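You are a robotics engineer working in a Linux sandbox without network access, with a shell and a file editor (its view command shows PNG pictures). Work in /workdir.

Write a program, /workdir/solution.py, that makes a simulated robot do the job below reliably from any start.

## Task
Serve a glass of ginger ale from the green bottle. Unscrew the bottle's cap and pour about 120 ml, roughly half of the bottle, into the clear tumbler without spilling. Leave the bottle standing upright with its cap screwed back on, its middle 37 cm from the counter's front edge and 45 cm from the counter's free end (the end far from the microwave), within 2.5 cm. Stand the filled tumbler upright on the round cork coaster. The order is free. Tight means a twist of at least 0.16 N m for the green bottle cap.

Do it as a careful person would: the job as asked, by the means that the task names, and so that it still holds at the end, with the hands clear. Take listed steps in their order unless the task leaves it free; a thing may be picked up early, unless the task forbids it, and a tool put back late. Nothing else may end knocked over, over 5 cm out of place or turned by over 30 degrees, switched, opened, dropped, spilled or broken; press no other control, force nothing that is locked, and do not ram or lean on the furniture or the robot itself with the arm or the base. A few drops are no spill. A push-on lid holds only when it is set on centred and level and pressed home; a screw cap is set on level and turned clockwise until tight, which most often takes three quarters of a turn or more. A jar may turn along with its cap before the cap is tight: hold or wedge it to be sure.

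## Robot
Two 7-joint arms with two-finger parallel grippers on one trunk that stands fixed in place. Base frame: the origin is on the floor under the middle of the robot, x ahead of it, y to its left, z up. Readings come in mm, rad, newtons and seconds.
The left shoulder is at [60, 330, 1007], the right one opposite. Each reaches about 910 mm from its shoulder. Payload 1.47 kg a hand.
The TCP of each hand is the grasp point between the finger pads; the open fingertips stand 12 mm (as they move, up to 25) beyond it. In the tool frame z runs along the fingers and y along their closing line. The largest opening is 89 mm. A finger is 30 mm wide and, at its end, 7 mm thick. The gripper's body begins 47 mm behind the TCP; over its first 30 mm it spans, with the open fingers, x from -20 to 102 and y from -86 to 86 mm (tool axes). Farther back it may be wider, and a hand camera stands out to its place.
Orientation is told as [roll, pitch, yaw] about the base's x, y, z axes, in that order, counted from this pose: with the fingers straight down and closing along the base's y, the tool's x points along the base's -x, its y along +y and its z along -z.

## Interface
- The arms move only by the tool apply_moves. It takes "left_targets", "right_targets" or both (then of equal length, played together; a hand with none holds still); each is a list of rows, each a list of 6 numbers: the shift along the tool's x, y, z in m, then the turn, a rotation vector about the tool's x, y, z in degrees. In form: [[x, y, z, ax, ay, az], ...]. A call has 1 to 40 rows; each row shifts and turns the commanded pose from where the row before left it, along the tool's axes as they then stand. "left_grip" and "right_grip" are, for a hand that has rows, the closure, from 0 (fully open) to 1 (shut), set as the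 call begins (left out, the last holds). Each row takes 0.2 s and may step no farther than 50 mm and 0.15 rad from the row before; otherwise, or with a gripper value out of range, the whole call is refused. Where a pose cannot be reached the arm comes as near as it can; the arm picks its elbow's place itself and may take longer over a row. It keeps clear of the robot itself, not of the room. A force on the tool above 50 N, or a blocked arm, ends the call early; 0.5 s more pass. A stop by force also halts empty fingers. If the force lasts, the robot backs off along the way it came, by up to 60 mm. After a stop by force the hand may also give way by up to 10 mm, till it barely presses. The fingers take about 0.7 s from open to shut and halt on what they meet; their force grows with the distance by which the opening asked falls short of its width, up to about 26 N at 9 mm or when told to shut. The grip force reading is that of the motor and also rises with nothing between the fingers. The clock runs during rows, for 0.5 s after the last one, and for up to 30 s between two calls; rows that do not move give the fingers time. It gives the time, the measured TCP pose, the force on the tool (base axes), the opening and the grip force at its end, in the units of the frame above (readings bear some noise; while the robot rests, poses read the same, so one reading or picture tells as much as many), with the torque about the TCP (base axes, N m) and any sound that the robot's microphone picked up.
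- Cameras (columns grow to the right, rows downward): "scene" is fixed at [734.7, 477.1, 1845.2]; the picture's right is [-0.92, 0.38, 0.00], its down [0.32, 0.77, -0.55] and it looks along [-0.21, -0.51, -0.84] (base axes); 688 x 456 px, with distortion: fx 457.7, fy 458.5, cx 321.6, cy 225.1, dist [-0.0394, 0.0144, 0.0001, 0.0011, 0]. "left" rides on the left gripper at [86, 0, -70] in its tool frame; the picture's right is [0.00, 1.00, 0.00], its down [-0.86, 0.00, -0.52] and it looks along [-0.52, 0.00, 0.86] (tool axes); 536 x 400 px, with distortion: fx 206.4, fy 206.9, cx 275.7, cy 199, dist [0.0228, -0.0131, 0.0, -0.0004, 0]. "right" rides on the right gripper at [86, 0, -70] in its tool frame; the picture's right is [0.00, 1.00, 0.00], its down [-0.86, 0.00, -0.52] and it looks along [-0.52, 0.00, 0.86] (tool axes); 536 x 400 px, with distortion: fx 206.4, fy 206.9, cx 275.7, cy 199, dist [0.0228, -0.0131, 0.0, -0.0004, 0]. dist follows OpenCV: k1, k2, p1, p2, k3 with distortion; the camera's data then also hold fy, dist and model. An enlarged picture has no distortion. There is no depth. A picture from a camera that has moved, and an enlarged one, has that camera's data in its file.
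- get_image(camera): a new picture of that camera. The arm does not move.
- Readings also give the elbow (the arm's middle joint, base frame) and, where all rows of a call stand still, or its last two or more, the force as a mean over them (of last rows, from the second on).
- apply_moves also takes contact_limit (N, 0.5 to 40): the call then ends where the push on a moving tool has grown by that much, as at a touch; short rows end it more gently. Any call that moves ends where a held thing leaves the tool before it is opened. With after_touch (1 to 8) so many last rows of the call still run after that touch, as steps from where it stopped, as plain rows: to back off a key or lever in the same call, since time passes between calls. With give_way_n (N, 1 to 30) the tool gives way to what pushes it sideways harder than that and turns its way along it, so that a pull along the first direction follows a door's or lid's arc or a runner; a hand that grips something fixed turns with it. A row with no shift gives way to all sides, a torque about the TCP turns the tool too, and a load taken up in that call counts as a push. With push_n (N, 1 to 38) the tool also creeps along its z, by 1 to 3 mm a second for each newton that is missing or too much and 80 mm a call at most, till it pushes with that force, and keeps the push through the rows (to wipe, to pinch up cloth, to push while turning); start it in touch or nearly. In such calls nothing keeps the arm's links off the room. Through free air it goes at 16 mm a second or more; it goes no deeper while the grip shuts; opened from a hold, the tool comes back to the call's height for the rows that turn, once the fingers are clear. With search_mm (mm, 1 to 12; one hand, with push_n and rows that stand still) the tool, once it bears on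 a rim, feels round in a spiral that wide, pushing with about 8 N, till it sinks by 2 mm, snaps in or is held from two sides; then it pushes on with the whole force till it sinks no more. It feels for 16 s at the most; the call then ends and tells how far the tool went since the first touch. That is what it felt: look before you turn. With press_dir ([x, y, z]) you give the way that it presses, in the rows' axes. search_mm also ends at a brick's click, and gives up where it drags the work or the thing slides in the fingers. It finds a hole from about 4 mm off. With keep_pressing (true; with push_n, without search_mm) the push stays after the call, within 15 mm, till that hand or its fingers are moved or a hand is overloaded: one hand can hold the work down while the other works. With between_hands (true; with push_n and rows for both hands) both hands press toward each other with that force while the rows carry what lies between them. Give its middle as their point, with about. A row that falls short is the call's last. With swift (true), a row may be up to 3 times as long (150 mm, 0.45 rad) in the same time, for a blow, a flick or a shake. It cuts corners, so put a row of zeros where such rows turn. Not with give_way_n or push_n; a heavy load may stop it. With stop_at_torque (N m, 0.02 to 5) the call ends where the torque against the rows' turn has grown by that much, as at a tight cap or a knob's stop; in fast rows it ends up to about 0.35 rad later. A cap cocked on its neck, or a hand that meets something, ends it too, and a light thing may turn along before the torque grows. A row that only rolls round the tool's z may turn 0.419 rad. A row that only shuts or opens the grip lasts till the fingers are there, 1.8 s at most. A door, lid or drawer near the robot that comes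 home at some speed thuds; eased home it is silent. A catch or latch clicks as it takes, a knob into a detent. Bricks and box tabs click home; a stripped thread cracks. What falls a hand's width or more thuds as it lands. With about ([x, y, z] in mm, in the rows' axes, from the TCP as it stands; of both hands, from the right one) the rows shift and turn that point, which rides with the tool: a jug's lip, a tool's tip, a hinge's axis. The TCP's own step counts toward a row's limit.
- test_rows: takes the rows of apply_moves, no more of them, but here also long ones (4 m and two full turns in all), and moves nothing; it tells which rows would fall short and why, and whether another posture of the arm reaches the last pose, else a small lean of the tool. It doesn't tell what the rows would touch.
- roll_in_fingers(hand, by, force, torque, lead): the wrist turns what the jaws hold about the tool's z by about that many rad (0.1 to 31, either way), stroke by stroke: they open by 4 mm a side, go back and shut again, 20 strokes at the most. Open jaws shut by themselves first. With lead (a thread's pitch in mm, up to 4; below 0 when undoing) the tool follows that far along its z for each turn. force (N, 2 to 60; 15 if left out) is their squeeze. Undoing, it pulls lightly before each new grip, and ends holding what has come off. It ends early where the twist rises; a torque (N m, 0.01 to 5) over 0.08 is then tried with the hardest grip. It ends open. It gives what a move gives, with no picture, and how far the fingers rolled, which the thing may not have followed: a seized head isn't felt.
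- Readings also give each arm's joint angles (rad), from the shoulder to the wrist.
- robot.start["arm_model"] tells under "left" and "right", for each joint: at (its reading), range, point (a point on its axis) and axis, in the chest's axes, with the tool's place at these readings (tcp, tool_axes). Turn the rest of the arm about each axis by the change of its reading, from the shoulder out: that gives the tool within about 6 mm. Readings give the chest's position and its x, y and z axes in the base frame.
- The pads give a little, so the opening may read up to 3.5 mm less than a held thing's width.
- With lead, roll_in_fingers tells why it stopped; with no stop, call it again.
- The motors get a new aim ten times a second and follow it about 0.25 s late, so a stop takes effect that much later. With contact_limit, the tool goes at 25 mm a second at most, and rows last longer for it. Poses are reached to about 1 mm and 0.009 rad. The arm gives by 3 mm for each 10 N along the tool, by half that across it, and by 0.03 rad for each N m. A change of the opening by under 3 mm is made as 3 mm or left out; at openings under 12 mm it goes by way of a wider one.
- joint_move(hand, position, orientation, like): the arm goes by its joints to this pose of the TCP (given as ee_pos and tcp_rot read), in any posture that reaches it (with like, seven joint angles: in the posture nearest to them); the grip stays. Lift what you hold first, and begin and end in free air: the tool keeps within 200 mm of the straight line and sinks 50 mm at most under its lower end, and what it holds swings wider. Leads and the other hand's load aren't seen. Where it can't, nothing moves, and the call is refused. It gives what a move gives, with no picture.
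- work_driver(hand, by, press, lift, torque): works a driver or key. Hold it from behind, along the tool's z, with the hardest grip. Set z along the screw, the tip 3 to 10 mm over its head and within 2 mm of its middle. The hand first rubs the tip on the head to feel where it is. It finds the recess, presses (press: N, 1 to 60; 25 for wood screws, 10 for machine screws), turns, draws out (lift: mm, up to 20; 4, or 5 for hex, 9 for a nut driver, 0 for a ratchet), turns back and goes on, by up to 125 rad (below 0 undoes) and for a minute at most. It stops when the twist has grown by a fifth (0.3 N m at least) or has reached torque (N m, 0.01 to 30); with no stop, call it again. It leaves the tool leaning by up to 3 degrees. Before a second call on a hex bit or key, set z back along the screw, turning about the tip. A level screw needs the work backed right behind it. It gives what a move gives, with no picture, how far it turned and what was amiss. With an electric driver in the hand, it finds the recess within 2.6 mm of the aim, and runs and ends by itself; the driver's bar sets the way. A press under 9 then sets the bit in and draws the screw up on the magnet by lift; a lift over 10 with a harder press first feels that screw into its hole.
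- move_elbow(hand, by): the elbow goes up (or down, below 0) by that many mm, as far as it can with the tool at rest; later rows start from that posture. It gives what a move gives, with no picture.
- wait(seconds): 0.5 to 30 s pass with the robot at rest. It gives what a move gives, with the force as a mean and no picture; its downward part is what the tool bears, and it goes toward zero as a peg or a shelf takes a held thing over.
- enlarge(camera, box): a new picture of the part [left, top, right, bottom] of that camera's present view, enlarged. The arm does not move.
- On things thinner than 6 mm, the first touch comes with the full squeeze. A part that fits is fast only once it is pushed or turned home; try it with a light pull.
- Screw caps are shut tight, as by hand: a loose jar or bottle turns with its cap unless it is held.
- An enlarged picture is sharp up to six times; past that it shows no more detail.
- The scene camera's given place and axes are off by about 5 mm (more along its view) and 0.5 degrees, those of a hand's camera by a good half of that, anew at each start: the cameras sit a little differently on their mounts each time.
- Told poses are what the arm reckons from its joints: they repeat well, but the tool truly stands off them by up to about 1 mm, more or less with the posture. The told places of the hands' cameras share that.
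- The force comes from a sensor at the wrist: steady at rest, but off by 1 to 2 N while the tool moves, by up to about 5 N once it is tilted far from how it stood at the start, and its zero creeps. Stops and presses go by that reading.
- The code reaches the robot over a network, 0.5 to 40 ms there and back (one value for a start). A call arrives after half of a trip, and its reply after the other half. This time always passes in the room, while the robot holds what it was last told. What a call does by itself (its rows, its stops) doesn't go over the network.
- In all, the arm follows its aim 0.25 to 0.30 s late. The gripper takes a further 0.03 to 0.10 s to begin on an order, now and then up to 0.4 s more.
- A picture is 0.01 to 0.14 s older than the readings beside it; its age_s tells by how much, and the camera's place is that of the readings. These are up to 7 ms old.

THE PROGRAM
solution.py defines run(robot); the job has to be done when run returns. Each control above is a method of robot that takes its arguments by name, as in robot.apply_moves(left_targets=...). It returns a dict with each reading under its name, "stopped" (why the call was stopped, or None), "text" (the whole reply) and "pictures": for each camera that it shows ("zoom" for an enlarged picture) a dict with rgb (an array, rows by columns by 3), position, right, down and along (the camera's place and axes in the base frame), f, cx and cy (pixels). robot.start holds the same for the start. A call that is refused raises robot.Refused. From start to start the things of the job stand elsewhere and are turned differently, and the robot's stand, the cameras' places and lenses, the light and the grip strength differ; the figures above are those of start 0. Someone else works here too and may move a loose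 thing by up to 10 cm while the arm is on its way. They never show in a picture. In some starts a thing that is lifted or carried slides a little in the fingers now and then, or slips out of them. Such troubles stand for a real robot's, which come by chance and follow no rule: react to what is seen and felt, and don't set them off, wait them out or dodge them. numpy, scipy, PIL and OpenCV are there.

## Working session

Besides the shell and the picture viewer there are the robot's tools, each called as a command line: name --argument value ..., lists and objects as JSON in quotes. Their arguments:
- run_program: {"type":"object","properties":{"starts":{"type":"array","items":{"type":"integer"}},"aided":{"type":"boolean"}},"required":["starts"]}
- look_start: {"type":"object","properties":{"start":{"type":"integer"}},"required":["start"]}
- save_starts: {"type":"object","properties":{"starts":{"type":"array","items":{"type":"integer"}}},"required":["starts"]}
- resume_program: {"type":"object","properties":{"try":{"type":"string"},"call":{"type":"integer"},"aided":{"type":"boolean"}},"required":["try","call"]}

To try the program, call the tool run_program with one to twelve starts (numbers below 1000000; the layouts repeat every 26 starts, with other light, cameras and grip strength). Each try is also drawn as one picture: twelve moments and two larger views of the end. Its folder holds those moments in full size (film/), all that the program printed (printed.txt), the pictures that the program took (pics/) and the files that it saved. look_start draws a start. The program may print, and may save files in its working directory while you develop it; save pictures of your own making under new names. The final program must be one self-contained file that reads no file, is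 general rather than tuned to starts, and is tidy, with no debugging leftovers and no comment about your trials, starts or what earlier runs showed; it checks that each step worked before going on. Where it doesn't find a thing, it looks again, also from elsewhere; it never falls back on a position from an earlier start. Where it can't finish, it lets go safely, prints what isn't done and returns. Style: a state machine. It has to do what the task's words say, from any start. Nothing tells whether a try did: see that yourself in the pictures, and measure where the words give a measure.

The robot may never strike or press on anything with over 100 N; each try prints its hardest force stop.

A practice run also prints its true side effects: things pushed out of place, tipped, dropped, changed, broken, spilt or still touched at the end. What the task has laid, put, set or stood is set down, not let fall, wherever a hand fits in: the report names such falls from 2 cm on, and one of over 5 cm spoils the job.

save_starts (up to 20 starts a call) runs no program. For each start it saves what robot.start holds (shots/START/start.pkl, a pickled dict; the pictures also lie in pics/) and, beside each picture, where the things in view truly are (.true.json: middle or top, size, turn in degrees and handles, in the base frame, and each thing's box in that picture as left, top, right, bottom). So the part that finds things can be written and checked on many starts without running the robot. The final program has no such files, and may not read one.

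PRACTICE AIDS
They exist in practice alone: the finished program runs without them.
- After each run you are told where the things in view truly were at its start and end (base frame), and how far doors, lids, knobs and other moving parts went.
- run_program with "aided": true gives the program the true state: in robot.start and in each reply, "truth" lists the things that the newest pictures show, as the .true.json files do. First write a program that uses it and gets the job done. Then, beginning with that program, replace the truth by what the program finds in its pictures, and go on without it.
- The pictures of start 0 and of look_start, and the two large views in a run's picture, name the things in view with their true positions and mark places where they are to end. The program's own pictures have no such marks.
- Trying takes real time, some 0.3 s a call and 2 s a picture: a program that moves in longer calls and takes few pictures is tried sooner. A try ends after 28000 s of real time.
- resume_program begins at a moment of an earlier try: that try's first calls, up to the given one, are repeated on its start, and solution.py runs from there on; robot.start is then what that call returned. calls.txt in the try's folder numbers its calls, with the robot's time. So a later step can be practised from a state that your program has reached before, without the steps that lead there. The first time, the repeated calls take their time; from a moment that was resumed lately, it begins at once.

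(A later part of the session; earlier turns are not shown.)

```bash
cd /workdir/dev; cat src/a_head.py src/b_vision.py
```

```text
"""Serve a glass of ginger ale: a state machine for a robot with two arms.

The tumbler is stood on the coaster.  One hand holds the bottle from the side while the other
takes the cap off and keeps it.  The pour is weighed at the wrist, the cap is screwed back on,
and the bottle is left at its place.  Lengths are in mm, in the robot's base frame.
"""
import collections
import copy
import functools
import itertools
import time
import types
import warnings

import cv2
import numpy as np
from scipy import ndimage
from scipy.optimize import least_squares
from scipy.spatial.transform import Rotation

# What the task asks for.
PORTION_ML = 120.0
PLACE_FROM_FRONT, PLACE_FROM_END = 370.0, 450.0
TIGHT_NM = 0.16

# The things.  Heights count from a thing's foot, outlines are (height, radius).
COUNTER_HEIGHT, COUNTER_DEPTH = 925.0, 680.0
BOTTLE_BODY = np.array([(0, 23), (6, 27), (87, 27), (100, 26), (110, 23), (120, 17.3), (130, 12)])
BOTTLE_NECK = np.array([(130, 12.3), (149, 12.3)])
BOTTLE_CAP = np.array([(133, 14.5), (137.3, 15), (151, 15), (152, 14)])
BOTTLE_R, MOUTH_H, MOUTH_R, LABEL_TOP = 27.0, 149.0, 12.3, 91.0
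RING_LOW, RING_TOP, RING_R = 133.0, 137.0, 14.5
CAP_R, CAP_H, CAP_TOP, THREAD_PITCH = 15.0, 15.0, 152.3, 3.0
TUMBLER_R, TUMBLER_H, RIM_R = 40.0, 92.0, 38.3
COASTER_R, COASTER_H = 50.0, 6.0

HANDS = ("left", "right")
OTHER = {"left": "right", "right": "left"}
SIDE = {"left": 1.0, "right": -1.0}
OPENING = 88.8
UP = np.array([0.0, 0.0, 1.0])
FINGERS_DOWN = np.diag([-1.0, 1.0, -1.0])


class Trouble(Exception):
    """A step has not worked."""


# ---------------------------------------------------------------------------- geometry

def turn(vector):
    """Rotation matrix of a rotation vector (or of a stack of them)."""
    return Rotation.from_rotvec(np.asarray(vector, float)).as_matrix()


def turn_of(matrix):
    """Rotation vector of a rotation matrix (or of a stack of them)."""
    return Rotation.from_matrix(matrix).as_rotvec()


def norm(vector):
    return np.linalg.norm(vector, axis=-1)


def unit(vector):
    return vector / norm(vector)[..., None]


def heading(degrees):
    angle = np.radians(degrees)
    return np.stack([np.cos(angle), np.sin(angle), np.zeros_like(angle)], -1)


def at(xy, z):
    return np.array([xy[0], xy[1], z], float)


def bearing(vector):
    return np.degrees(np.arctan2(vector[..., 1], vector[..., 0]))


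def aim(yaw, pitch):
    """Tool axes with the fingers along yaw, pitch degrees under level, and the camera on top."""
    ahead, pitch = heading(yaw), np.radians(pitch)[..., None]
    z = ahead * np.cos(pitch) - UP * np.sin(pitch)
    x = ahead * np.sin(pitch) + UP * np.cos(pitch)
    return np.stack([x, np.cross(z, x), z], -1)


def circle(radius, count=48):
    return radius * heading(np.arange(count) * 360.0 / count)


def box_points(low, high, spacing):
    """A lattice of points that fills a box."""
    ticks = [np.linspace(a, b, int(abs(b - a) // spacing) + 2) for a, b in zip(low, high)]
    return np.array(list(itertools.product(*ticks)))


def fingertip(width):
    """How far the fingertips stand beyond the TCP at this opening."""
    return np.sqrt(55.0 ** 2 - (35.5 - (OPENING - width) / 2) ** 2) - 30.0


def hand_boxes(width):
    """Boxes in tool axes that hold the gripper at this opening; the last one is its camera."""
    half, tip = width / 2, fingertip(width)
    boxes = [((-22, -52, -90), (22, 52, -47)), ((-34, -52, -150), (34, 52, -90)),
             ((-55, -22, -122), (-30, 22, -83))]
    for s in (-1, 1):
        boxes += [((-16, s * half, tip - 42), (16, s * (half + 13), tip)),
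                  ((-16, s * half, tip - 58), (16, s * (half + 26), tip - 42)),
                  ((-16, s * half, tip - 85), (16, s * (half + 42), tip - 58))]
    return boxes + [((72, -17, -100), (106, 17, -62))]


# ---------------------------------------------------------------------------- vision

class View:
    """A picture with its camera.  `mount` corrects the told place: 3 shifts, 3 turns."""

    def __init__(self, camera, picture, mount, solids=()):
        self.camera, self.mount = camera, mount
        self.rgb = np.asarray(picture["rgb"], np.uint8)
        self.focal = np.array([picture["f"], picture.get("fy") or picture["f"]])
        self.middle = np.array([picture["cx"], picture["cy"]])
        self.dist = np.array(picture["dist"] if picture.get("dist") is not None else [0.0] * 5)
        self.told_place = np.array(picture["position"], float)
        axes = np.column_stack([picture["right"], picture["down"], picture["along"]])
        self.told_axes = Rotation.from_matrix(axes).as_matrix()
        self.mask(solids)

    def mask(self, solids):
        """Notes for each pixel how far the view is free of these convex clouds of points."""
        self.free = np.full(self.rgb.shape[:2], 1e5, np.float32)
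        solids = [solid[self.rays(solid)[:, 2] > 8] for solid in solids]
        solids = [(self.rays(solid)[:, 2].min(), solid) for solid in solids if len(solid) > 2]
        for depth, solid in sorted(solids, key=lambda pair: -pair[0]):
            hull = cv2.convexHull(np.clip(self.project(solid), -9999, 9999).astype(np.int32))
            cv2.fillConvexPoly(self.free, hull, float(depth))

    def pose(self, mount=None):
        mount = self.mount if mount is None else mount
        return self.told_place + self.told_axes @ mount[:3], self.told_axes @ turn(mount[3:])

    @property
    def place(self):
        return self.pose()[0]

    def rays(self, points):
        """The points in the camera's own axes."""
        place, axes = self.pose()
        return (points - place) @ axes

    def project(self, points):
        local = self.rays(points)
        z = np.maximum(local[..., 2], 1e-3)
        x, y = local[..., 0] / z, local[..., 1] / z
        k1, k2, p1, p2, k3 = self.dist
        r2 = np.minimum(x * x + y * y, 3.0)
        gain = 1 + r2 * (k1 + r2 * (k2 + r2 * k3))
        bent = np.stack([x * gain + 2 * p1 * x * y + p2 * (r2 + 2 * x * x),
                         y * gain + 2 * p2 * x * y + p1 * (r2 + 2 * y * y)], -1)
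        return np.where(local[..., 2:] > 1, bent * self.focal + self.middle, -1e4)

    def sample(self, image, points):
        """The image's values where the points show, and whether they are in clear view."""
        pixels = np.clip(self.project(points), -1e4, 1e4).astype(np.float32)
        grid = pixels.reshape(-1, pixels.shape[-2], 2)
        values = cv2.remap(image, grid, None, cv2.INTER_LINEAR, borderMode=cv2.BORDER_REPLICATE)
        shape = pixels.shape[:-1]
        free = cv2.remap(self.free, grid, None, cv2.INTER_NEAREST).reshape(shape)
        return values.reshape(shape + image.shape[2:]), free > np.abs(self.rays(points)[..., 2])

    def shows(self, points):
        """The share of the points that are in clear view."""
        return self.sample(self.free, np.atleast_2d(points))[1].mean()

    def pixel_mm(self, point):
        return max(self.rays(point)[2], 1.0) / self.focal[0]

    def grey(self):
        return np.log(self.rgb.astype(np.float32).mean(2) + 12)

    def green(self):
        """1 on green things, 0 on the rest."""
        r, g, b = np.moveaxis(self.rgb.astype(np.float32), 2, 0)
        return np.clip(((g - np.maximum(r, b)) / (g + 20) - 0.05) / 0.2, 0, 1)

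    def glow(self):
        """How bright a green it is: the cap and its ring stand out from the clear plastic."""
        r, g, b = np.moveaxis(self.rgb.astype(np.float32), 2, 0)
        return np.maximum(g - np.maximum(r, b), 0) / 60

    def cork(self):
        """1 on cork, 0 on the counter."""
        r, g, b = np.moveaxis(blur(self.rgb.astype(np.float32), 0.8), 2, 0)
        return np.clip((np.minimum(2 * (g - b), 2 * r - g - b) / (r + 40) - 0.15) / 0.2, 0, 1)


def plan_grid(low, high, step, z):
    """Points of a level grid: x grows with the row, y with the column."""
    x, y = np.meshgrid(np.arange(low[0], high[0], step), np.arange(low[1], high[1], step),
                       indexing="ij")
    return np.stack([x, y, np.full_like(x, z)], -1).astype(np.float32)


def blur(image, sigma):
    return cv2.GaussianBlur(np.asarray(image, np.float32), (0, 0), sigma)


def peak_offset(a, b, c):
    """Where the parabola through three values at -1, 0 and 1 has its top."""
    return 0.5 * (a - c) / min(a - 2 * b + c, -1e-9)


def top_of(score):
    return np.unravel_index(np.argmax(score), score.shape)


SURVEY_LOW, SURVEY_HIGH = np.array([200.0, -1000.0]), np.array([1100.0, 800.0])
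MAP_STEP = 3.0


def texture_maps(views, z, step):
    """The views laid flat on the level z, with only their fine texture left."""
    grid = plan_grid(SURVEY_LOW, SURVEY_HIGH, step, z)
    maps = []
    for view in views:
        flat, seen = view.sample(blur(view.grey, 0.6), grid)
        maps.append((blur(flat, 1.6 / step) - blur(flat, 7.0 / step), seen))
    return grid, maps


def calibrate(views, mounts):
    """Fits the cameras' mounts and the counter's height so that its texture agrees in all views."""
    step, half, reach, level = 2.0, 14, 10, COUNTER_HEIGHT
    names = sorted(mounts)
    prior = np.concatenate([[3.5, 3.5, 8.0] + [0.006] * 3 if name == "scene" else
                            [2.0, 2.0, 4.0] + [0.0035] * 3 for name in names] + [[0.5]])
    grid, maps = texture_maps(views, level, step)
    edge = half + reach
    whole = [ndimage.minimum_filter(seen, 2 * half + 9, mode="constant") for _, seen in maps]
    ends = [[] for _ in views]
    count = 0
    for a, b in itertools.combinations(range(len(views)), 2):
        for i, j in np.argwhere((whole[a] & whole[b])[edge:-edge:26, edge:-edge:26]) * 26 + edge:
            fit = cv2.matchTemplate(maps[b][0][i - edge:i + edge + 1, j - edge:j + edge + 1],
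                                    maps[a][0][i - half:i + half + 1, j - half:j + half + 1],
                                    cv2.TM_CCOEFF_NORMED)
            u, v = top_of(fit)
            if fit[u, v] > 0.7 and 0 < min(u, v) and max(u, v) < 2 * reach:
                shift = np.array([u - reach + peak_offset(*fit[u - 1:u + 2, v]),
                                  v - reach + peak_offset(*fit[u, v - 1:v + 2]), 0.0])
                ends[a].append((count, 1, *grid[i, j]))
                ends[b].append((count, -1, *(grid[i, j] + step * shift)))
                count += 1
    if count < 60:
        raise Trouble("the counter's top does not show well enough in the pictures")
    sights = [(view, e[:, 0].astype(int), e[:, 1:2], view.rays(e[:, 2:]))
              for view, e in zip(views, map(np.array, ends)) if len(e)]

    def misfit(scaled):
        x = scaled * prior
        gaps = np.zeros((count, 2))
        for view, index, sign, rays in sights:
            k = 6 * names.index(view.camera)
            place, axes = view.pose(x[k:k + 6])
            along = rays @ axes.T
            gaps[index] += sign * (place + along * (level + x[-1] - place[2]) / along[:, 2:])[:, :2]
        gaps /= (1 + (gaps ** 2).sum(1, keepdims=True) / 1.5 ** 2) ** 0.25
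        return np.concatenate([gaps.ravel() / 2.5, scaled])

    found = least_squares(misfit, np.zeros(len(prior)), max_nfev=12).x * prior
    for k, name in enumerate(names):
        mounts[name][:] = found[6 * k:6 * k + 6]
    return level + found[-1]


def bare_top(views, z):
    """For each view, how well another one bears out its texture on the level z (-1: unseen)."""
    grid, maps = texture_maps(views, z, MAP_STEP)
    flats = [np.tanh(flat / 0.06) for flat, _ in maps]
    window = 8.0 / MAP_STEP
    power = [np.sqrt(blur(flat * flat, window)) + 0.02 for flat in flats]
    seen = [ndimage.minimum_filter(shown, 7) for _, shown in maps]
    agreement = np.full((len(views),) + grid.shape[:2], -1.0, np.float32)
    for a, b in itertools.combinations(range(len(views)), 2):
        if norm(views[a].place - views[b].place) > 120:
            match = blur(flats[a] * flats[b], window) / (power[a] * power[b])
            match = np.where(seen[a] & seen[b], np.maximum(match, 0), -1)
            agreement[[a, b]] = np.maximum(agreement[[a, b]], match)
    return grid, agreement


def find_clutter(views, grid, agreement, corner):
    """The spots of the counter where something stands in front of its top in all views."""
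    on_top = ((grid[..., :2] > corner[:2] + 8).all(-1)
              & (grid[..., 0] < corner[0] + COUNTER_DEPTH - 10))
    hidden, count = 0.3, 0.3
    for view, agrees in zip(views, agreement):
        eye = view.place
        for h in (5.0, 30.0, 55.0, 80.0):
            behind = eye + (grid + h * UP - eye) * (eye[2] - corner[2]) / (eye[2] - corner[2] - h)
            cells = np.moveaxis((behind[..., :2] - SURVEY_LOW) / MAP_STEP, -1, 0)
            value = ndimage.map_coordinates(np.where(on_top, agrees, -1), cells, order=0, cval=-1)
            hidden, count = hidden + ((value >= 0) & (value < 0.68)), count + (value >= 0)
    return ndimage.binary_opening((hidden > 0.72 * count) & on_top, np.ones((5, 5)))


def find_corner(views, grid, agreement):
    """The corner between the counter's front edge and its free end."""
    near = grid[:, 0, 0] < 850
    best = agreement.max(0)
    votes = np.where(best >= 0, np.clip(best - 0.5, -0.2, 0.2), 0)[near]
    beyond = votes[::-1, ::-1].cumsum(0).cumsum(1)[::-1, ::-1]
    corner = grid[top_of(beyond)].astype(float)
    offsets = np.arange(-30.0, 31.0)
    for axis, length in ((0, 1000.0), (1, 550.0)):
        across, along = np.eye(3)[axis], np.eye(3)[1 - axis]
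        band = (corner + offsets[:, None, None] * across
                + np.arange(30.0, length, 2.0)[:, None] * along)
        profile = np.zeros(len(offsets) - 4)
        for view in views:
            colours, seen = view.sample(np.log(view.rgb.astype(np.float32) + 12), band)
            seen = seen.all(0)
            if view.place[axis] > corner[axis] + 40 and seen.sum() > 40:
                steps = (colours[4:] - colours[:-4])[:, seen]
                runs = np.array_split(steps, seen.sum() // 30, 1)
                profile += sum(norm(run.mean(1)) for run in runs)
        if not profile.any() or profile.max() < 2 * np.median(profile):
            raise Trouble("an edge of the counter does not show")
        corner[axis] += offsets[2 + np.argmax(profile)]
    return corner


def best_offset(score, reach, finest, axes=np.eye(3)[:2]):
    """The shift along these axes that scores best, sought from coarse to fine, and its score."""
    found, count = np.zeros(3), 21 if len(axes) < 3 else 11
    while True:
        ticks = np.linspace(-reach, reach, count)
        shifts = found + np.array(list(itertools.product(ticks, repeat=len(axes)))) @ axes
        step = ticks[1] - ticks[0]
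        scores = score(shifts, step)
        found = shifts[np.argmax(scores)]
        if step <= finest:
            return found, scores.max()
        reach, count = 1.5 * step, 9


def edge_score(views, channel, outline, foot, slack=0.5):
    """Scores shifts of a thing by the step of a channel across its outline in the views.

    outline(eye) gives points and outward normals for an eye that stands so from the foot,
    true to within slack.
    """
    parts = [(view, *outline(view.place - foot)) for view in views]

    def score(shifts, step):
        total, count = 0.0, 0.0
        for view, points, normals in parts:
            pixel = view.pixel_mm(foot + points.mean(0))
            width = max(step, 1.2 * pixel, slack)
            image = blur(getattr(view, channel), max(0.5, 0.6 * width / pixel))
            places = foot + shifts[:, None] + points
            inner, seen = view.sample(image, places - width * normals)
            outer, also = view.sample(image, places + width * normals)
            weight = (seen & also)[len(shifts) // 2] / (1 + pixel)
            total, count = total + (inner - outer) @ weight, count + weight.sum()
        return total / max(count, 5.0)
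    return score


def disc_outline(radius, height):
    return lambda eye: (circle(radius) + height * UP, circle(1.0))


def bottle_outline(eye, capped=True, lowest=-1.0):
    """The bottle's silhouette from a height up, put together from those of its convex parts."""
    along = unit(BOTTLE_BODY[-1, 0] / 2 * UP - eye)
    right = unit(np.cross(along, UP + 1e-3 * heading(30.0)))
    plane = np.array([right, np.cross(along, right)])

    def flat(points):
        return (1000 * (points - eye) @ plane.T / ((points - eye) @ along)[:, None]).astype(np.float32)

    hulls = []
    for part in (BOTTLE_BODY, BOTTLE_CAP if capped else BOTTLE_NECK):
        cloud = np.vstack([circle(r) + h * UP for h, r in part])
        hulls.append(cloud[cv2.convexHull(flat(cloud), returnPoints=False)[:, 0]])
    points, normals = [], []
    for corners, other in zip(hulls, map(flat, hulls[::-1])):
        loop = np.vstack([corners, corners[:1]])
        way = np.concatenate([[0], np.cumsum(norm(np.diff(loop, axis=0)))])
        rim = np.column_stack([np.interp(np.arange(0, way[-1], 2.0), way, v) for v in loop.T])
        out = unit(np.cross(np.roll(rim, -1, 0) - np.roll(rim, 1, 0), rim - eye))
        keep = [cv2.pointPolygonTest(other, spot.tolist(), False) < 0 for spot in flat(rim + 2 * out)]
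        keep &= rim[:, 2] > lowest
        points.append(rim[keep])
        normals.append(out[keep])
    return np.vstack(points), np.vstack(normals)


def rim_score(views, foot):
    """Scores shifts of the tumbler by the thin dark line of its rim; the coaster's edge is none."""
    rim = foot + TUMBLER_H * UP + circle(RIM_R, 72)

    def score(shifts, step):
        total, count = 0.0, 0.0
        for view in views:
            pixel = view.pixel_mm(rim.mean(0))
            across = unit(np.cross(np.cross(UP, circle(1.0, 72)), rim - view.place))
            across *= max(2.3, 1.6 * pixel, 1.3 * step)
            image = blur(view.grey, max(0.4, 0.5 * step / pixel, 0.5 / pixel))
            (inner, _), (line, seen), (outer, _) = (
                view.sample(image, rim + shifts[:, None] + k * across) for k in (-1, 0, 1))
            dip = 0.25 * np.minimum(inner, outer) + 0.375 * (inner + outer) - line
            cork = [view.sample(view.cork, rim + shifts[:, None] + k * across)[0] for k in (-2, 2)]
            weight = seen * (np.abs(cork[0] - cork[1]) < 0.4) / (0.5 + pixel)
            total, count = total + (np.tanh(dip / 0.15) * weight).sum(1), count + weight.sum(1)
        return total / (count + 12.0)
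    return score


def vote(views, grid, channel):
    """The mean of a channel over the views that show each spot, and how many do."""
    samples = [view.sample(getattr(view, channel), grid) for view in views]
    count = sum(seen.astype(np.float32) for _, seen in samples)
    return sum(values * seen for values, seen in samples) / (count + 0.2)


def spot_bottle(views, low, high, z):
    """The likeliest feet for the bottle within these bounds, some way apart."""
    grid, feet = plan_grid(low, high, 3.0, z), []
    score = sum(blur(vote(views, grid + h * UP, "green"), 3.0) ** 2 * (1 if 0 < h < CAP_TOP else -0.5)
                for h in (-50, 8, 20, 85, 100, 125, 145, 180))
    while len(feet) < 4 and score.max() > 0:
        feet.append(grid[top_of(score)].astype(float))
        score[norm(grid - feet[-1]) < 50] = 0
    return feet or [at((low + high) / 2, z)]


def spot_coaster(views, low, high, z):
    grid = plan_grid(low - 90, high + 90, 3.0, z + COASTER_H)
    away = norm(plan_grid((-69, -69), (70, 70), 3.0, 0.0))
    inside, around = away < COASTER_R - 3, (away > COASTER_R + 4) & (away < COASTER_R + 19)
    kernel = inside / inside.sum() - around / around.sum()
    score = cv2.filter2D(vote(views, grid, "cork"), -1, kernel)[30:-30, 30:-30]
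    return [grid[30:-30, 30:-30][top_of(score)] - COASTER_H * UP]


def spot_tumbler(views, low, high, z):
    """The likeliest feet for the tumbler: where thin dark lines run round a circle."""
    step, rim = 1.5, 32
    grid = plan_grid(low - rim * step, high + rim * step, step, z + TUMBLER_H)
    lines, count = np.zeros((4,) + grid.shape[:2], np.float32), 0.0
    for view in views:
        flat, seen = view.sample(view.grey, grid)
        weight = ndimage.minimum_filter(seen, 5) / (0.5 + view.rays(grid)[..., 2].clip(100)
                                                    / view.focal[0]).astype(np.float32)
        for k, (di, dj) in enumerate(((2, 0), (2, 2), (0, 2), (-2, 2))):
            one, other = np.roll(flat, (di, dj), (0, 1)), np.roll(flat, (-di, -dj), (0, 1))
            lines[k] += weight * np.tanh(((one + other) / 2 - flat) / 0.1)
        count = count + weight
    offsets = plan_grid((-rim * step,) * 2, (rim * step + 1,) * 2, step, 0.0)
    ring = np.exp(-0.5 * ((norm(offsets) - RIM_R) / 1.2) ** 2)
    octant = np.round(np.arctan2(offsets[..., 1], offsets[..., 0]) / (np.pi / 4)) % 4
    score = sum(cv2.filter2D(lines[k] / np.sqrt(count + 0.3), -1, ring * (octant == k))
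                for k in range(4))[rim:-rim, rim:-rim]
    peaks = np.argwhere(score == ndimage.maximum_filter(score, 15))
    peaks = peaks[np.argsort(-score[tuple(peaks.T)])[:3]]
    return [grid[i + rim, j + rim] - TUMBLER_H * UP for i, j in peaks]


def find_thing(name, views, low, high, z, capped=True):
    """Likely feet of a thing between two corners on the level z, the best first.

    Each comes with a score, which is 1 or more where the thing plainly shows.
    """
    if name == "bottle":
        outline = functools.partial(bottle_outline, capped=capped)
        fits = [(foot, *best_offset(edge_score(views, "green", outline, foot, 1.5), 40, 0.3), 0.35)
                for foot in spot_bottle(views, low, high, z)]
    elif name == "coaster":
        outline = disc_outline(COASTER_R, COASTER_H / 2)
        fits = [(foot, *best_offset(edge_score(views, "cork", outline, foot), 10, 0.3), 0.2)
                for foot in spot_coaster(views, low, high, z)]
    else:
        fits = [(foot, *best_offset(rim_score(views, foot), 5, 0.3), 0.3)
                for foot in spot_tumbler(views, low, high, z)]
    return sorted(((foot + shift, score / enough) for foot, shift, score, enough in fits),
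                  key=lambda fit: -fit[1])


def liquid_level(view, foot):
    """The height of the drink in the standing bottle, if it shows over the label; else None.

    The level is a smooth line where the wall gets lighter at once, not by degrees as in a
    reflection.  The label's top, where it gets darker, serves as the mark to measure from.
    """
    step, angles = 0.25, np.linspace(-50, 50, 61)
    heights = np.arange(LABEL_TOP - 14, LABEL_TOP + 42, step)[:, None, None]
    around = heading(bearing(view.place - foot) + angles)
    wall = foot + heights * UP + np.interp(heights, *BOTTLE_BODY.T) * around
    grey = ndimage.uniform_filter(view.sample(blur(view.grey, 0.8), wall)[0], (2, 5))
    under, rise, over = grey[4:-8] - grey[:-12], grey[7:-5] - grey[4:-8], grey[12:] - grey[7:-5]
    sharp = rise - 2 * np.maximum(under, 0) - 2 * np.maximum(over, 0)
    rows, lighter, darker = np.arange(16, len(rise) - 16)[:, None], -np.inf, np.inf
    for slope, bow in itertools.product(np.arange(-8, 9), np.arange(-16, 25, 2)):
        curve = slope * np.sin(np.radians(angles)) + bow * (1 - np.cos(np.radians(angles)))
        line = rows + np.round(curve).astype(int)
        lighter = np.maximum(lighter, np.percentile(np.take_along_axis(sharp, line, 0), 25, 1))
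        darker = np.minimum(darker, np.take_along_axis(rise, line, 0).mean(1))
    label = np.argmin(darker[:64])
    level = label + 12 + np.argmax(lighter[label + 12:])
    plain = darker[label] < -0.25 and lighter[level] > 0.025
    return LABEL_TOP + step * (level - label) if plain else None


def neck_shift(view, foot):
    """How far the open bottle's neck shows off its place, for a near eye, and the fit's score."""
    view.green = cv2.morphologyEx(view.green, cv2.MORPH_CLOSE, np.ones((15, 15)))
    outline = functools.partial(bottle_outline, capped=False, lowest=95.0)
    scale, shift = np.diag([0.4, 1.0, 1.0]), np.zeros(3)
    for reach, axes in ((36, scale[::2]), (6, scale)):
        score = edge_score([view], "green", outline, foot + shift, 1.0)
        more, best = best_offset(score, reach, 0.4, axes)
        shift = shift + more
    return shift, best
```

```bash
cd /workdir/dev; cat src/c_plan.py src/d_body.py
```

```text
# ---------------------------------------------------------------------------- planning

Grip = collections.namedtuple("Grip", "height pitch width cost")
Leg = collections.namedtuple("Leg", "place axes width without load", defaults=(OPENING, (), 0.0))

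HOLDER, CAPPER = "right", "left"
BODY_GRIP = Grip(61.0, 5.0, 52.0, 0.0)
GRIPS = {"bottle": [BODY_GRIP] + [Grip(155.0, pitch, 30.0, 6.0) for pitch in (25.0, 45.0, 65.0)],
         "tumbler": [Grip(74.0, pitch, 78.5, abs(pitch - 50) / 30) for pitch in (30, 50, 70, 88)]}
SIZES = {"bottle": (BOTTLE_R, CAP_TOP), "tumbler": (TUMBLER_R, TUMBLER_H)}
CAP_GRIP_H, CAP_OPENING, CAP_LOOK_H = 164.0, 46.0, 210.0
STANDOFF, LIFT, FREE_H, CLUTTER_H = 80.0, 26.0, 225.0, 190.0
WRIST_REACH = 635.0

# Postures to start from; mirrored poses of the two arms have the same joint angles.
SEEDS = np.array([[0.5, -0.05, -0.25, 1.45, 0.0, 1.74, 0.25],
                  [-0.4, 0.55, 0.1, 1.8, 1.65, 1.4, -2.35],
                  [-0.8, 0.75, 0.7, 1.7, 1.2, 1.4, -1.9],
                  [0.9, 0.55, -0.1, 1.8, -1.65, 1.4, 2.35]])

# The way of the bottle's lip: tilt, distance short of the tumbler's middle, height over its rim.
LIP_WAY = np.array([(0, 100, 83), (22, 64, 82), (45, 24, 62), (60, 19, 39), (80, 15, 23),
                    (95, 13, 17), (115, 11, 17)], float)


class Arm:
    """One arm's kinematics, for stacks of postures."""

    def __init__(self, model, chest_place, chest_axes):
        chest = np.array(chest_axes, float)
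        self.zero = np.array(model["at"])
        self.low, self.high = np.array(model["range"]).T
        self.pivots = np.array(model["point"]) @ chest + chest_place
        self.hinges = unit(np.array(model["axis"]) @ chest)
        self.tcp = np.array(model["tcp"]) @ chest + chest_place
        self.axes = Rotation.from_matrix((np.array(model["tool_axes"]) @ chest).T).as_matrix()
        self.shoulder = self.pivots[1]

    def forward(self, q):
        """The tool's place and axes, and each joint's pivot and hinge."""
        axes, shift = np.tile(np.eye(3), (len(q), 1, 1)), np.zeros((len(q), 3))
        pivots, hinges = [], []
        for angle, pivot, hinge in zip((q - self.zero).T, self.pivots, self.hinges):
            pivots.append(axes @ pivot + shift)
            hinges.append(axes @ hinge)
            axes = axes @ turn(angle[:, None] * hinge)
            shift = pivots[-1] - axes @ pivot
        return axes @ self.tcp + shift, axes @ self.axes, np.stack(pivots, 1), np.stack(hinges, 1)

    def solve(self, q, place, axes, rounds):
        """Postures that reach the poses with the least change, and by how many mm they miss."""
        for k in range(rounds + 1):
            tcp, tool, pivots, hinges = self.forward(q)
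            error = np.hstack([(place - tcp) / 300, turn_of(axes @ tool.transpose(0, 2, 1))])
            if k == rounds:
                return q, 300 * norm(error)
            rates = np.concatenate([np.cross(hinges, tcp[:, None] - pivots) / 300, hinges], 2)
            gram = rates.transpose(0, 2, 1) @ rates + 5e-4 * np.eye(6)
            change = (rates @ np.linalg.solve(gram, error[..., None]))[..., 0]
            change /= np.maximum(np.abs(change).max(1, keepdims=True) / 0.4, 1)
            q = np.clip(q + change, self.low, self.high)

    def balls(self, q):
        """Middles of the balls that hold the arm's links; their radii are BALL_RADII."""
        tcp, tool, pivots, hinges = self.forward(q)
        elbow, wrist = pivots[:, 3], pivots[:, 4]
        middles = [(self.shoulder + elbow) / 2, elbow]
        middles += [wrist - back * hinges[:, 4] for back in (300, 225, 150, 75)]
        middles += [wrist + aside * hinges[:, 5] for aside in (-55, 55)]
        middles += [tcp + tool @ point for point in ((0, 0, -255), (0, 0, -210), (0, 0, -165),
                                                     (0, 0, -110), (89, 0, -81), (0, 0, -35))]
        return np.stack(middles, 1)


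BALL_RADII = np.array([60, 65, 55, 50, 48, 48, 48, 48, 45, 45, 45, 62, 30, 65], float)
LINKS = 11


@functools.lru_cache(maxsize=None)
def hand_points(width):
    return np.vstack([box_points(low, high, 45.0) for low, high in hand_boxes(width)])


class World:
    """The counter, the clutter on it, and where the things of the job stand."""

    def __init__(self, corner, clutter, feet):
        self.corner, self.top, self.feet = corner, corner[2], feet
        self.goal = corner + (PLACE_FROM_FRONT, PLACE_FROM_END, 0)
        grid = plan_grid(SURVEY_LOW, SURVEY_HIGH, MAP_STEP, self.top)
        for foot in feet.values():
            clutter = clutter & (norm((grid - foot)[..., :2]) > 75)
        self.to_clutter = np.maximum(ndimage.distance_transform_edt(~clutter) * MAP_STEP - 22, 0)

    def inside(self, points):
        """How far inside the counter's front edge and free end."""
        return (points[..., :2] - self.corner[:2]).min(-1)

    def clearance(self, points, without=()):
        """Distance from points to the wall, the clutter and the things."""
        height = points[..., 2] - self.top
        cells = np.clip((points[..., :2] - SURVEY_LOW) / MAP_STEP + 0.5, 0,
                        np.array(self.to_clutter.shape) - 1).astype(int)
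        gap = np.hypot(self.to_clutter[cells[..., 0], cells[..., 1]],
                       np.maximum(height - CLUTTER_H, 0))
        gap = np.minimum(gap, self.corner[0] + COUNTER_DEPTH - points[..., 0])
        for name, (radius, tall) in SIZES.items():
            if name not in without:
                away = points - self.feet[name]
                gap = np.minimum(gap, np.hypot(np.maximum(norm(away[..., :2]) - radius, 0),
                                               np.maximum(away[..., 2] - tall, 0)))
        return gap

    def above(self, points):
        """Distance from points to the counter."""
        return np.hypot(np.minimum(self.inside(points), 0), np.maximum(points[..., 2] - self.top, 0))

    def room(self, points, without=()):
        """The radius that is free round spots of the counter."""
        spots = points * (1, 1, 0) + self.top * UP
        return np.minimum(self.clearance(spots, without), self.inside(spots))

    def free_spots(self, name, low, high, step):
        """Spots of the bare counter where this thing could stand."""
        spots = plan_grid(low, high, step, self.top).reshape(-1, 3).astype(float)
        radius = SIZES[name][0]
        return spots[(self.room(spots, (name,)) > radius + 45)
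                     & (norm(spots - self.feet["coaster"]) > radius + COASTER_R + 15)]

    def supposing(self, **feet):
        other = copy.copy(self)
        other.feet = {**self.feet, **feet}
        return other


def strain(value, least, easy):
    """A cost that grows as value sinks from easy to least, and is endless below that."""
    return np.where(value < least, np.inf, np.maximum((easy - value) / (easy - least), 0) ** 2)


def posture_cost(arm, q, world, others, leg):
    """How awkward postures are: near a joint's end, the arm's full reach, or anything else."""
    tcp, tool, pivots, _ = arm.forward(q)
    balls = arm.balls(q)
    points = tcp[:, None] + hand_points(leg.width) @ tool.transpose(0, 2, 1)
    links = np.minimum(world.clearance(balls, leg.without), world.above(balls)) - BALL_RADII
    costs = [3 * strain(np.minimum(q - arm.low, arm.high - q).min(1), 0.1, 0.45),
             3 * strain(WRIST_REACH - norm(pivots[:, 4] - arm.shoulder), 0, 50),
             4 * strain(links[:, :LINKS].min(1), 6, 35),
             4 * strain(world.clearance(points, leg.without).min(1), 7, 45),
             strain(world.above(points).min(1), 6, 12),
             3 * strain((norm(balls[:, :, None] - others) - BALL_RADII
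                         - BALL_RADII[:, None]).min((1, 2)), 5, 60),
             3 * strain((norm(balls[:, 6:, None] - balls[:, None, :2]) - BALL_RADII[6:, None]
                         - BALL_RADII[:2]).min((1, 2)), 10, 60),
             3 * strain(norm((balls[:, 6:] - arm.shoulder)[..., :2]).min(1), 150, 220)]
    if leg.load:
        costs.append(4 * strain(world.room(tcp, leg.without) - leg.load, 0, 45))
    if leg.load and "tumbler" not in leg.without:
        costs.append(4.0 * (norm((tcp - world.feet["coaster"])[:, :2]) < COASTER_R + leg.load))
    return sum(costs)


def rehearse(arm, q, cost, legs, world, others):
    """Follows the legs from a stack of postures as the arm would.  Gives end postures and costs."""
    q, cost = q.copy(), cost + np.zeros(len(q))
    for leg in legs:
        live = np.flatnonzero(np.isfinite(cost))
        if not len(live):
            break
        place, axes, _, _ = arm.forward(q[live])
        shift = np.broadcast_to(leg.place, (len(q), 3))[live] - place
        swing = turn_of(np.broadcast_to(leg.axes, (len(q), 3, 3))[live] @ axes.transpose(0, 2, 1))
        count = int(max(norm(shift).max() / 35, norm(swing).max() / 0.2)) + 1
        worst = np.zeros(len(live))
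        for share in np.linspace(0, 1, count + 1)[1:]:
            k = np.flatnonzero(np.isfinite(worst))
            if not len(k):
                break
            moved, miss = arm.solve(q[live[k]], place[k] + share * shift[k],
                                    turn(share * swing[k]) @ axes[k], 2)
            jump = np.abs(moved - q[live[k]]).max(1)
            worst[k] = np.maximum(worst[k], posture_cost(arm, moved, world, others, leg)
                                  + strain(-miss, -3, -2) + 3 * strain(-jump, -0.6, -0.3))
            q[live[k]] = moved
        cost[live] += worst
    return q, cost


def enter(arm, seeds, leg, world, others):
    """Postures in which the arm stands at a leg's end, and their costs."""
    q, miss = arm.solve(seeds, leg.place, leg.axes, 18)
    return q, posture_cost(arm, q, world, others, leg) + strain(-miss, -2, -1)


def choices(**options):
    """Every combination of the options, as arrays of equal length."""
    picks = np.array(list(itertools.product(*(range(len(v)) for v in options.values()))))
    picks = picks.reshape(-1, len(options)).T
    return types.SimpleNamespace(**{name: np.asarray(values, float)[pick]
                                    for (name, values), pick in zip(options.items(), picks)})


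def reach_legs(world, name, foot, grip, yaw):
    """From free air down to the place before a thing, and on to the grip."""
    axes, grasp = aim(yaw, grip.pitch), foot + grip.height * UP
    ready = grasp - STANDOFF * axes[..., 2]
    entry = ready + np.maximum(world.top + FREE_H - ready[..., 2:], 0) * UP
    return [Leg(entry, axes), Leg(ready, axes), Leg(grasp, axes, OPENING, (name,))]


def carry_legs(name, grip, stops):
    """Lifted, past stops of (foot, yaw), and down at the last."""
    level = np.maximum(stops[0][0][..., 2:], stops[-1][0][..., 2:]) + LIFT
    places = [foot * (1, 1, 0) + level * UP for foot, _ in stops] + [stops[-1][0]]
    yaws = [yaw for _, yaw in stops] + [stops[-1][1]]
    return [Leg(place + grip.height * UP, aim(yaw, grip.pitch), grip.width, (name,), SIZES[name][0])
            for place, yaw in zip(places, yaws)]


def pour_leg(tumbler, yaw, tilt, slid=(0.0, 0.0)):
    """The holder's pose with the bottle tilted over the tumbler.

    slid is how far the mouth lies off its place in the upright grip: ahead, and up.
    """
    ahead = heading(yaw)
    toward = np.cross(ahead, UP)
    offset = slid[0] * ahead + (slid[1] + MOUTH_H - BODY_GRIP.height) * UP + MOUTH_R * toward
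    short, over = (np.interp(tilt, LIP_WAY[:, 0], column) for column in LIP_WAY.T[1:])
    tip = turn(np.radians(tilt) * ahead)
    lip = tumbler - short * toward + (TUMBLER_H + over) * UP
    return Leg(lip - np.einsum("...ij,...j->...i", tip, offset), tip @ aim(yaw, BODY_GRIP.pitch),
               BODY_GRIP.width, ("bottle", "tumbler"))


def pour_legs(tumbler, yaw):
    beside = pour_leg(tumbler, yaw, 0)._replace(without=("bottle",), load=BOTTLE_R)
    return [beside] + [pour_leg(tumbler, yaw, tilt) for tilt in (22, 45, 60, 80, 102)]


def cap_leg(foot, height, yaw):
    return Leg(foot + height * UP, aim(yaw, 90.0), CAP_OPENING, ("bottle",))


class Planner:
    """Plans by rehearsing many ways at once.  The arm that does not work waits, parked."""

    def __init__(self, arms):
        self.arms = arms
        self.parked = {hand: self.posture(hand, (350, 520, 1215), 30, 90) for hand in HANDS}
        self.others = {hand: arms[OTHER[hand]].balls(self.parked[OTHER[hand]][None])[0]
                       for hand in HANDS}

    def posture(self, hand, place, yaw, pitch):
        """A plain posture for a pose given for the left hand, and mirrored for the right."""
        place = np.multiply(place, (1, SIDE[hand], 1))
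        return self.arms[hand].solve(SEEDS[:1], place, aim(SIDE[hand] * yaw, pitch), 40)[0][0]

    def swing_cost(self, world, hand, start, end, others=None):
        """The cost of going from one posture to another by the joints."""
        arm, share = self.arms[hand], np.linspace(0, 1, 25)[1:, None]
        q = start + share * (end - start)
        tcp = arm.forward(np.vstack([start, q]))[0]
        astray = norm(tcp[1:] - tcp[0] - share * (tcp[-1] - tcp[0])).max()
        sinks = min(tcp[0, 2], tcp[-1, 2]) - tcp[:, 2].min()
        cost = posture_cost(arm, q, world, self.others[hand] if others is None else others,
                            Leg(None, None)).max()
        return cost + strain(-astray, -190, -140) + strain(-sinks, -45, -25)

    def pick(self, world, hand, postures, costs):
        """The cheapest way that the arm can swing into from where it is parked."""
        order = np.argsort(costs)[:12]
        totals = [costs[k] + self.swing_cost(world, hand, self.parked[hand], postures[k])
                  if np.isfinite(costs[k]) else np.inf for k in order]
        return order[np.argmin(totals)], min(totals)

    def transfer(self, world, name, target, hands=HANDS, grips=None):
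        """The best way for one hand to stand a thing at the target, or None."""
        foot, best = world.feet[name], None
        aside = np.cross(UP, unit((target - foot) * (1, 1, 0) + (1e-6, 0, 0)))
        after = world.supposing(**{name: target})
        for bends in ([0.0], [-220.0, -150.0, -90.0, 90.0, 150.0, 220.0]):
            for grip, hand in itertools.product(grips or GRIPS[name], hands):
                if best and best.cost < grip.cost + 1:
                    continue
                arm, others = self.arms[hand], self.others[hand]
                slants = -SIDE[hand] * (np.arange(20, 120, 15) if grip is BODY_GRIP
                                        else np.arange(-60, 61, 30))
                c = choices(seed=SEEDS, first=slants, last=slants, bend=bends)
                first = bearing(foot - arm.shoulder) + c.first
                last = bearing(target - arm.shoulder) + c.last
                via = (foot + target) / 2 + c.bend[:, None] * aside
                stops = [(foot, first), (via, (first + last) / 2), (target, last)]
                legs = reach_legs(world, name, foot, grip, first) + carry_legs(name, grip, stops)
                q, cost = enter(arm, c.seed, legs[0], world, others)
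                end, cost = rehearse(arm, q, cost, legs[1:], world, others)
                entry, ready, _ = reach_legs(world, name, target, grip, last)
                _, cost = rehearse(arm, end, cost, [ready._replace(without=(name,)), entry],
                                   after, others)
                cost += grip.cost + np.abs(first - last) / 90 + np.abs(c.bend) / 100
                k, total = self.pick(world, hand, q, cost)
                if total < (best.cost if best else np.inf):
                    best = types.SimpleNamespace(hand=hand, grip=grip, first=first[k], last=last[k],
                                                 via=via[k], posture=q[k], cost=total)
            if best and best.cost < 12:
                break
        return best

    def pourings(self, world, sites):
        """The yaws of the holder, and what pouring so would cost at each site of the tumbler."""
        arm, others, yaws = self.arms[HOLDER], self.others[HOLDER], np.arange(12.0, 135, 12)
        c = choices(seed=SEEDS[1:3], site=sites, yaw=yaws)
        legs = [leg._replace(without=("bottle", "tumbler")) for leg in pour_legs(c.site, c.yaw)]
        q, cost = enter(arm, c.seed, legs[0], world, others)
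        cost = rehearse(arm, q, cost, legs[1:], world, others)[1]
        return yaws, cost.reshape(2, len(sites), len(yaws)).min(0)

    def serving(self, world):
        """Where the bottle is opened and how it is held and poured into the tumbler, or None."""
        holder, capper, others = self.arms[HOLDER], self.arms[CAPPER], self.others[HOLDER]
        tumbler = world.feet["tumbler"]
        yaws, (cost,) = self.pourings(world, [tumbler])
        yaws = [yaws[k] for k in np.argsort(cost)[:4] if np.isfinite(cost[k])]
        if not yaws:
            return None

        stations = np.vstack([world.feet["bottle"],
                              world.free_spots("bottle", (430, -240), (640, 330), 30)])
        legs = [cap_leg(stations, h, bearing(stations - capper.shoulder))
                for h in (FREE_H + 10, CAP_GRIP_H)]
        capping, merit = rehearse(capper, np.tile(self.parked[CAPPER], (len(stations), 1)), 0.0,
                                  legs, world, self.others[CAPPER])
        merit += norm(stations - pour_leg(tumbler, yaws[0], 0).place) / 100
        merit[1:] += 8
        picks = [k for k in np.argsort(merit)[:30] if np.isfinite(merit[k])]
        if not picks:
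            return None

        c = choices(seed=SEEDS[1:3], pick=picks, slant=np.arange(25, 105, 15), yaw=yaws)
        pick = c.pick.astype(int)
        foot = stations[pick]
        first = bearing(foot - holder.shoulder) + c.slant
        legs = [leg._replace(without=("bottle",))
                for leg in reach_legs(world, "bottle", foot, BODY_GRIP, first)]
        q, cost = enter(holder, c.seed, legs[0], world, others)
        held, cost = rehearse(holder, q, cost + merit[pick] + np.abs(first - c.yaw) / 60, legs[1:],
                              world, others)
        apart = norm(holder.balls(held)[:, :, None] - capper.balls(capping[pick])[:, None, :LINKS])
        cost += 3 * strain((apart - BALL_RADII[:, None] - BALL_RADII[:LINKS]).min((1, 2)), 20, 80)
        legs = carry_legs("bottle", BODY_GRIP, [(foot, first)])[:1] + pour_legs(tumbler, c.yaw)
        k, total = self.pick(world, HOLDER, q, rehearse(holder, held, cost, legs, world, others)[1])
        if not np.isfinite(total):
            return None
        return types.SimpleNamespace(hand=HOLDER, grip=BODY_GRIP, station=foot[k], first=first[k],
                                     yaw=c.yaw[k], posture=q[k], cost=total)

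    def sites(self, world):
        """Places to fill the tumbler at, the best first."""
        free = world.free_spots("tumbler", (540, -20), (690, 260), 70)
        free = free[norm(free - world.feet["bottle"]) > 130]
        cost = self.pourings(world, free)[1].min(1) + norm(free - (580, 120, world.top)) / 100
        offers = [(world.feet["tumbler"], 0.5), (world.feet["coaster"] + COASTER_H * UP, 0.0)]
        rated = []
        for site, extra in offers + [(free[k], 3.0) for k in np.argsort(cost)[:2]]:
            serving = self.serving(world.supposing(tumbler=site))
            if serving:
                rated.append((serving.cost + extra, site))
        return [site for _, site in sorted(rated, key=lambda pair: pair[0])]

    def cap_rest(self, world):
        """Legs on which the capper lays the cap on a free spot of the counter."""
        spots = world.free_spots("bottle", (400, 0), (640, 480), 40)
        spots = spots[norm(spots - world.feet["bottle"]) > 100]
        yaws = bearing(spots - self.arms[CAPPER].shoulder)
        legs = [cap_leg(spots, h, yaws)._replace(without=()) for h in (FREE_H, 45.0)]
        cost = rehearse(self.arms[CAPPER], np.tile(self.parked[CAPPER], (len(spots), 1)), 0.0, legs,
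                        world, self.others[CAPPER])[1]
        if not np.isfinite(cost).any():
            raise Trouble("there is no spot to lay the cap on")
        k = np.argmin(cost)
        return [cap_leg(spots[k], h, yaws[k]) for h in (FREE_H, 45.0, 15.0)]


# ---------------------------------------------------------------------------- the robot

STILL = [0.0] * 6


class Body:
    """The robot's controls, in terms of poses in the base frame."""

    def __init__(self, robot):
        self.robot, self.now = robot, robot.start
        self.arms = {hand: Arm(self.now["arm_model"][hand], self.now["chest position"],
                               self.now["chest axes"]) for hand in HANDS}
        self.mounts = {camera: np.zeros(6) for camera in HANDS + ("scene",)}
        self.first_views = {camera: self.view(camera, self.now["pictures"][camera])
                            for camera in self.mounts}
        self.first_poses = {hand: self.pose(hand) for hand in HANDS}

    def call(self, control, **arguments):
        try:
            self.now = {**self.now, **getattr(self.robot, control)(**arguments)}
        except self.robot.Refused as refusal:
            raise Trouble(f"{control} was refused: {refusal}") from refusal
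        return self.now

    def pose(self, hand):
        axes = Rotation.from_euler("xyz", self.now[hand + "_tcp_rot"]).as_matrix() @ FINGERS_DOWN
        return np.array(self.now[hand + "_ee_pos"], float), axes

    def posture(self, hand):
        return np.array(self.now[hand + "_joint angles"], float)

    def width(self, hand):
        return self.now[hand + "_width"]

    def rows(self, hand, legs, step, swing):
        """The rows that take the tool past the ends of the legs."""
        (place, axes), rows = self.pose(hand), []
        for leg in legs:
            twist = turn_of(axes.T @ leg.axes)
            count = int(max(norm(leg.place - place) / step, norm(twist) / swing)) + 1
            for k in range(count):
                shift = (axes @ turn(twist * k / count)).T @ (leg.place - place) / count
                rows.append([*(shift / 1000).tolist(), *np.degrees(twist / count).tolist()])
            place, axes = leg.place, leg.axes
        return rows

    def play(self, hand, rows, **options):
        """Plays rows; tells why they were stopped, or None."""
        for k in range(0, len(rows), 40):
            if self.call("apply_moves", **{hand + "_targets": rows[k:k + 40]}, **options)["stopped"]:
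                break
        return self.now["stopped"]

    def check_arrival(self, hand, leg):
        place, axes = self.pose(hand)
        if norm(place - leg.place) > 6 or norm(turn_of(axes.T @ leg.axes)) > 0.06:
            raise Trouble(f"the {hand} hand has not arrived")

    def move(self, hand, legs, step=45.0, **options):
        """Moves the tool along the legs, and checks that it has arrived."""
        if self.play(hand, self.rows(hand, legs, step, 0.14), **options):
            raise Trouble(f"the {hand} hand was stopped on its way")
        self.check_arrival(hand, legs[-1])

    def move_both(self, legs):
        """Moves each hand along its leg, both at once."""
        rows = {hand: self.rows(hand, [leg], 48.0, 0.145) for hand, leg in legs.items()}
        count = max(map(len, rows.values()))
        self.call("apply_moves", **{hand + "_targets": (some + [STILL] * count)[:count]
                                    for hand, some in rows.items()})
        for hand, leg in legs.items():
            self.check_arrival(hand, leg)

    def shifted(self, hand, shift):
        place, axes = self.pose(hand)
        return Leg(place + shift, axes)

    def roll(self, hand, angle):
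        """Rolls the tool about its own z."""
        count = int(abs(angle) / 0.41) + 1
        if self.play(hand, [[0.0] * 5 + [float(np.degrees(angle)) / count]] * count):
            raise Trouble(f"the {hand} hand was stopped as it rolled")

    def grip(self, hand, width):
        self.play(hand, [STILL], **{hand + "_grip": float(1 - width / OPENING)})
        return self.width(hand)

    def go(self, hand, posture):
        """Takes the arm to a posture by its joints."""
        if np.abs(self.posture(hand) - posture).max() < 0.03:
            return
        (place,), (axes,), _, _ = self.arms[hand].forward(posture[None])
        with warnings.catch_warnings():
            warnings.simplefilter("ignore")
            angles = Rotation.from_matrix(axes @ FINGERS_DOWN).as_euler("xyz")
        self.call("joint_move", hand=hand, position=place.tolist(), orientation=angles.tolist(),
                  like=posture.tolist())
        if self.now["stopped"] or norm(self.pose(hand)[0] - place) > 10:
            raise Trouble(f"the {hand} arm has not reached its posture")

    def bears(self, hand):
        """The downward force on the resting tool."""
        return -self.call("wait", seconds=0.5)[hand + "_mean force"][2]

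    def solids(self, camera):
        """Clouds of points on the parts of the robot that can hide things from a camera."""
        solids = []
        for hand in HANDS:
            place, axes = self.pose(hand)
            boxes = hand_boxes(self.width(hand))
            for low, high in boxes[:-1] if hand == camera else boxes:
                points = box_points(np.minimum(low, high) - 1, np.maximum(low, high) + 1, 20.0)
                solids.append(place + points @ axes.T)
            if hand != camera:
                ball = unit(box_points((-1, -1, -1), (1, 1, 1), 0.9))
                middles = self.arms[hand].balls(self.posture(hand)[None])[0]
                solids += [middle + radius * ball
                           for middle, radius in zip(middles[:LINKS], BALL_RADII)]
        return solids

    def view(self, camera, picture):
        return View(camera, picture, self.mounts[camera], self.solids(camera))

    def look(self, camera):
        return self.view(camera, self.call("get_image", camera=camera)["pictures"][camera])

    def outlook(self, camera):
        """What a camera would take in now, without a new picture."""
        view = copy.copy(self.first_views[camera])
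        if camera in HANDS:
            (old_place, old_axes), (place, axes) = self.first_poses[camera], self.pose(camera)
            view.told_place = place + axes @ old_axes.T @ (view.told_place - old_place)
            view.told_axes = axes @ old_axes.T @ view.told_axes
        view.mask(self.solids(camera))
        return view

    def zoom(self, camera, points):
        """An enlarged picture of the part of a camera's view that holds the points."""
        view = self.outlook(camera)
        size = np.array(view.free.shape[::-1])
        pixels = view.project(points[view.rays(points)[:, 2] > 15])
        if not len(pixels):
            return self.look(camera)
        low, high = np.clip(pixels.min(0), 0, size), np.clip(pixels.max(0), 0, size)
        span = size * np.clip(((high - low) / size).max(), 1 / 6, 1)
        low = np.clip((low + high - span) / 2, 0, size - span)
        box = [int(v) for v in (*low, *(low + span))]
        return self.view(camera, self.call("enlarge", camera=camera, box=box)["pictures"]["zoom"])
```

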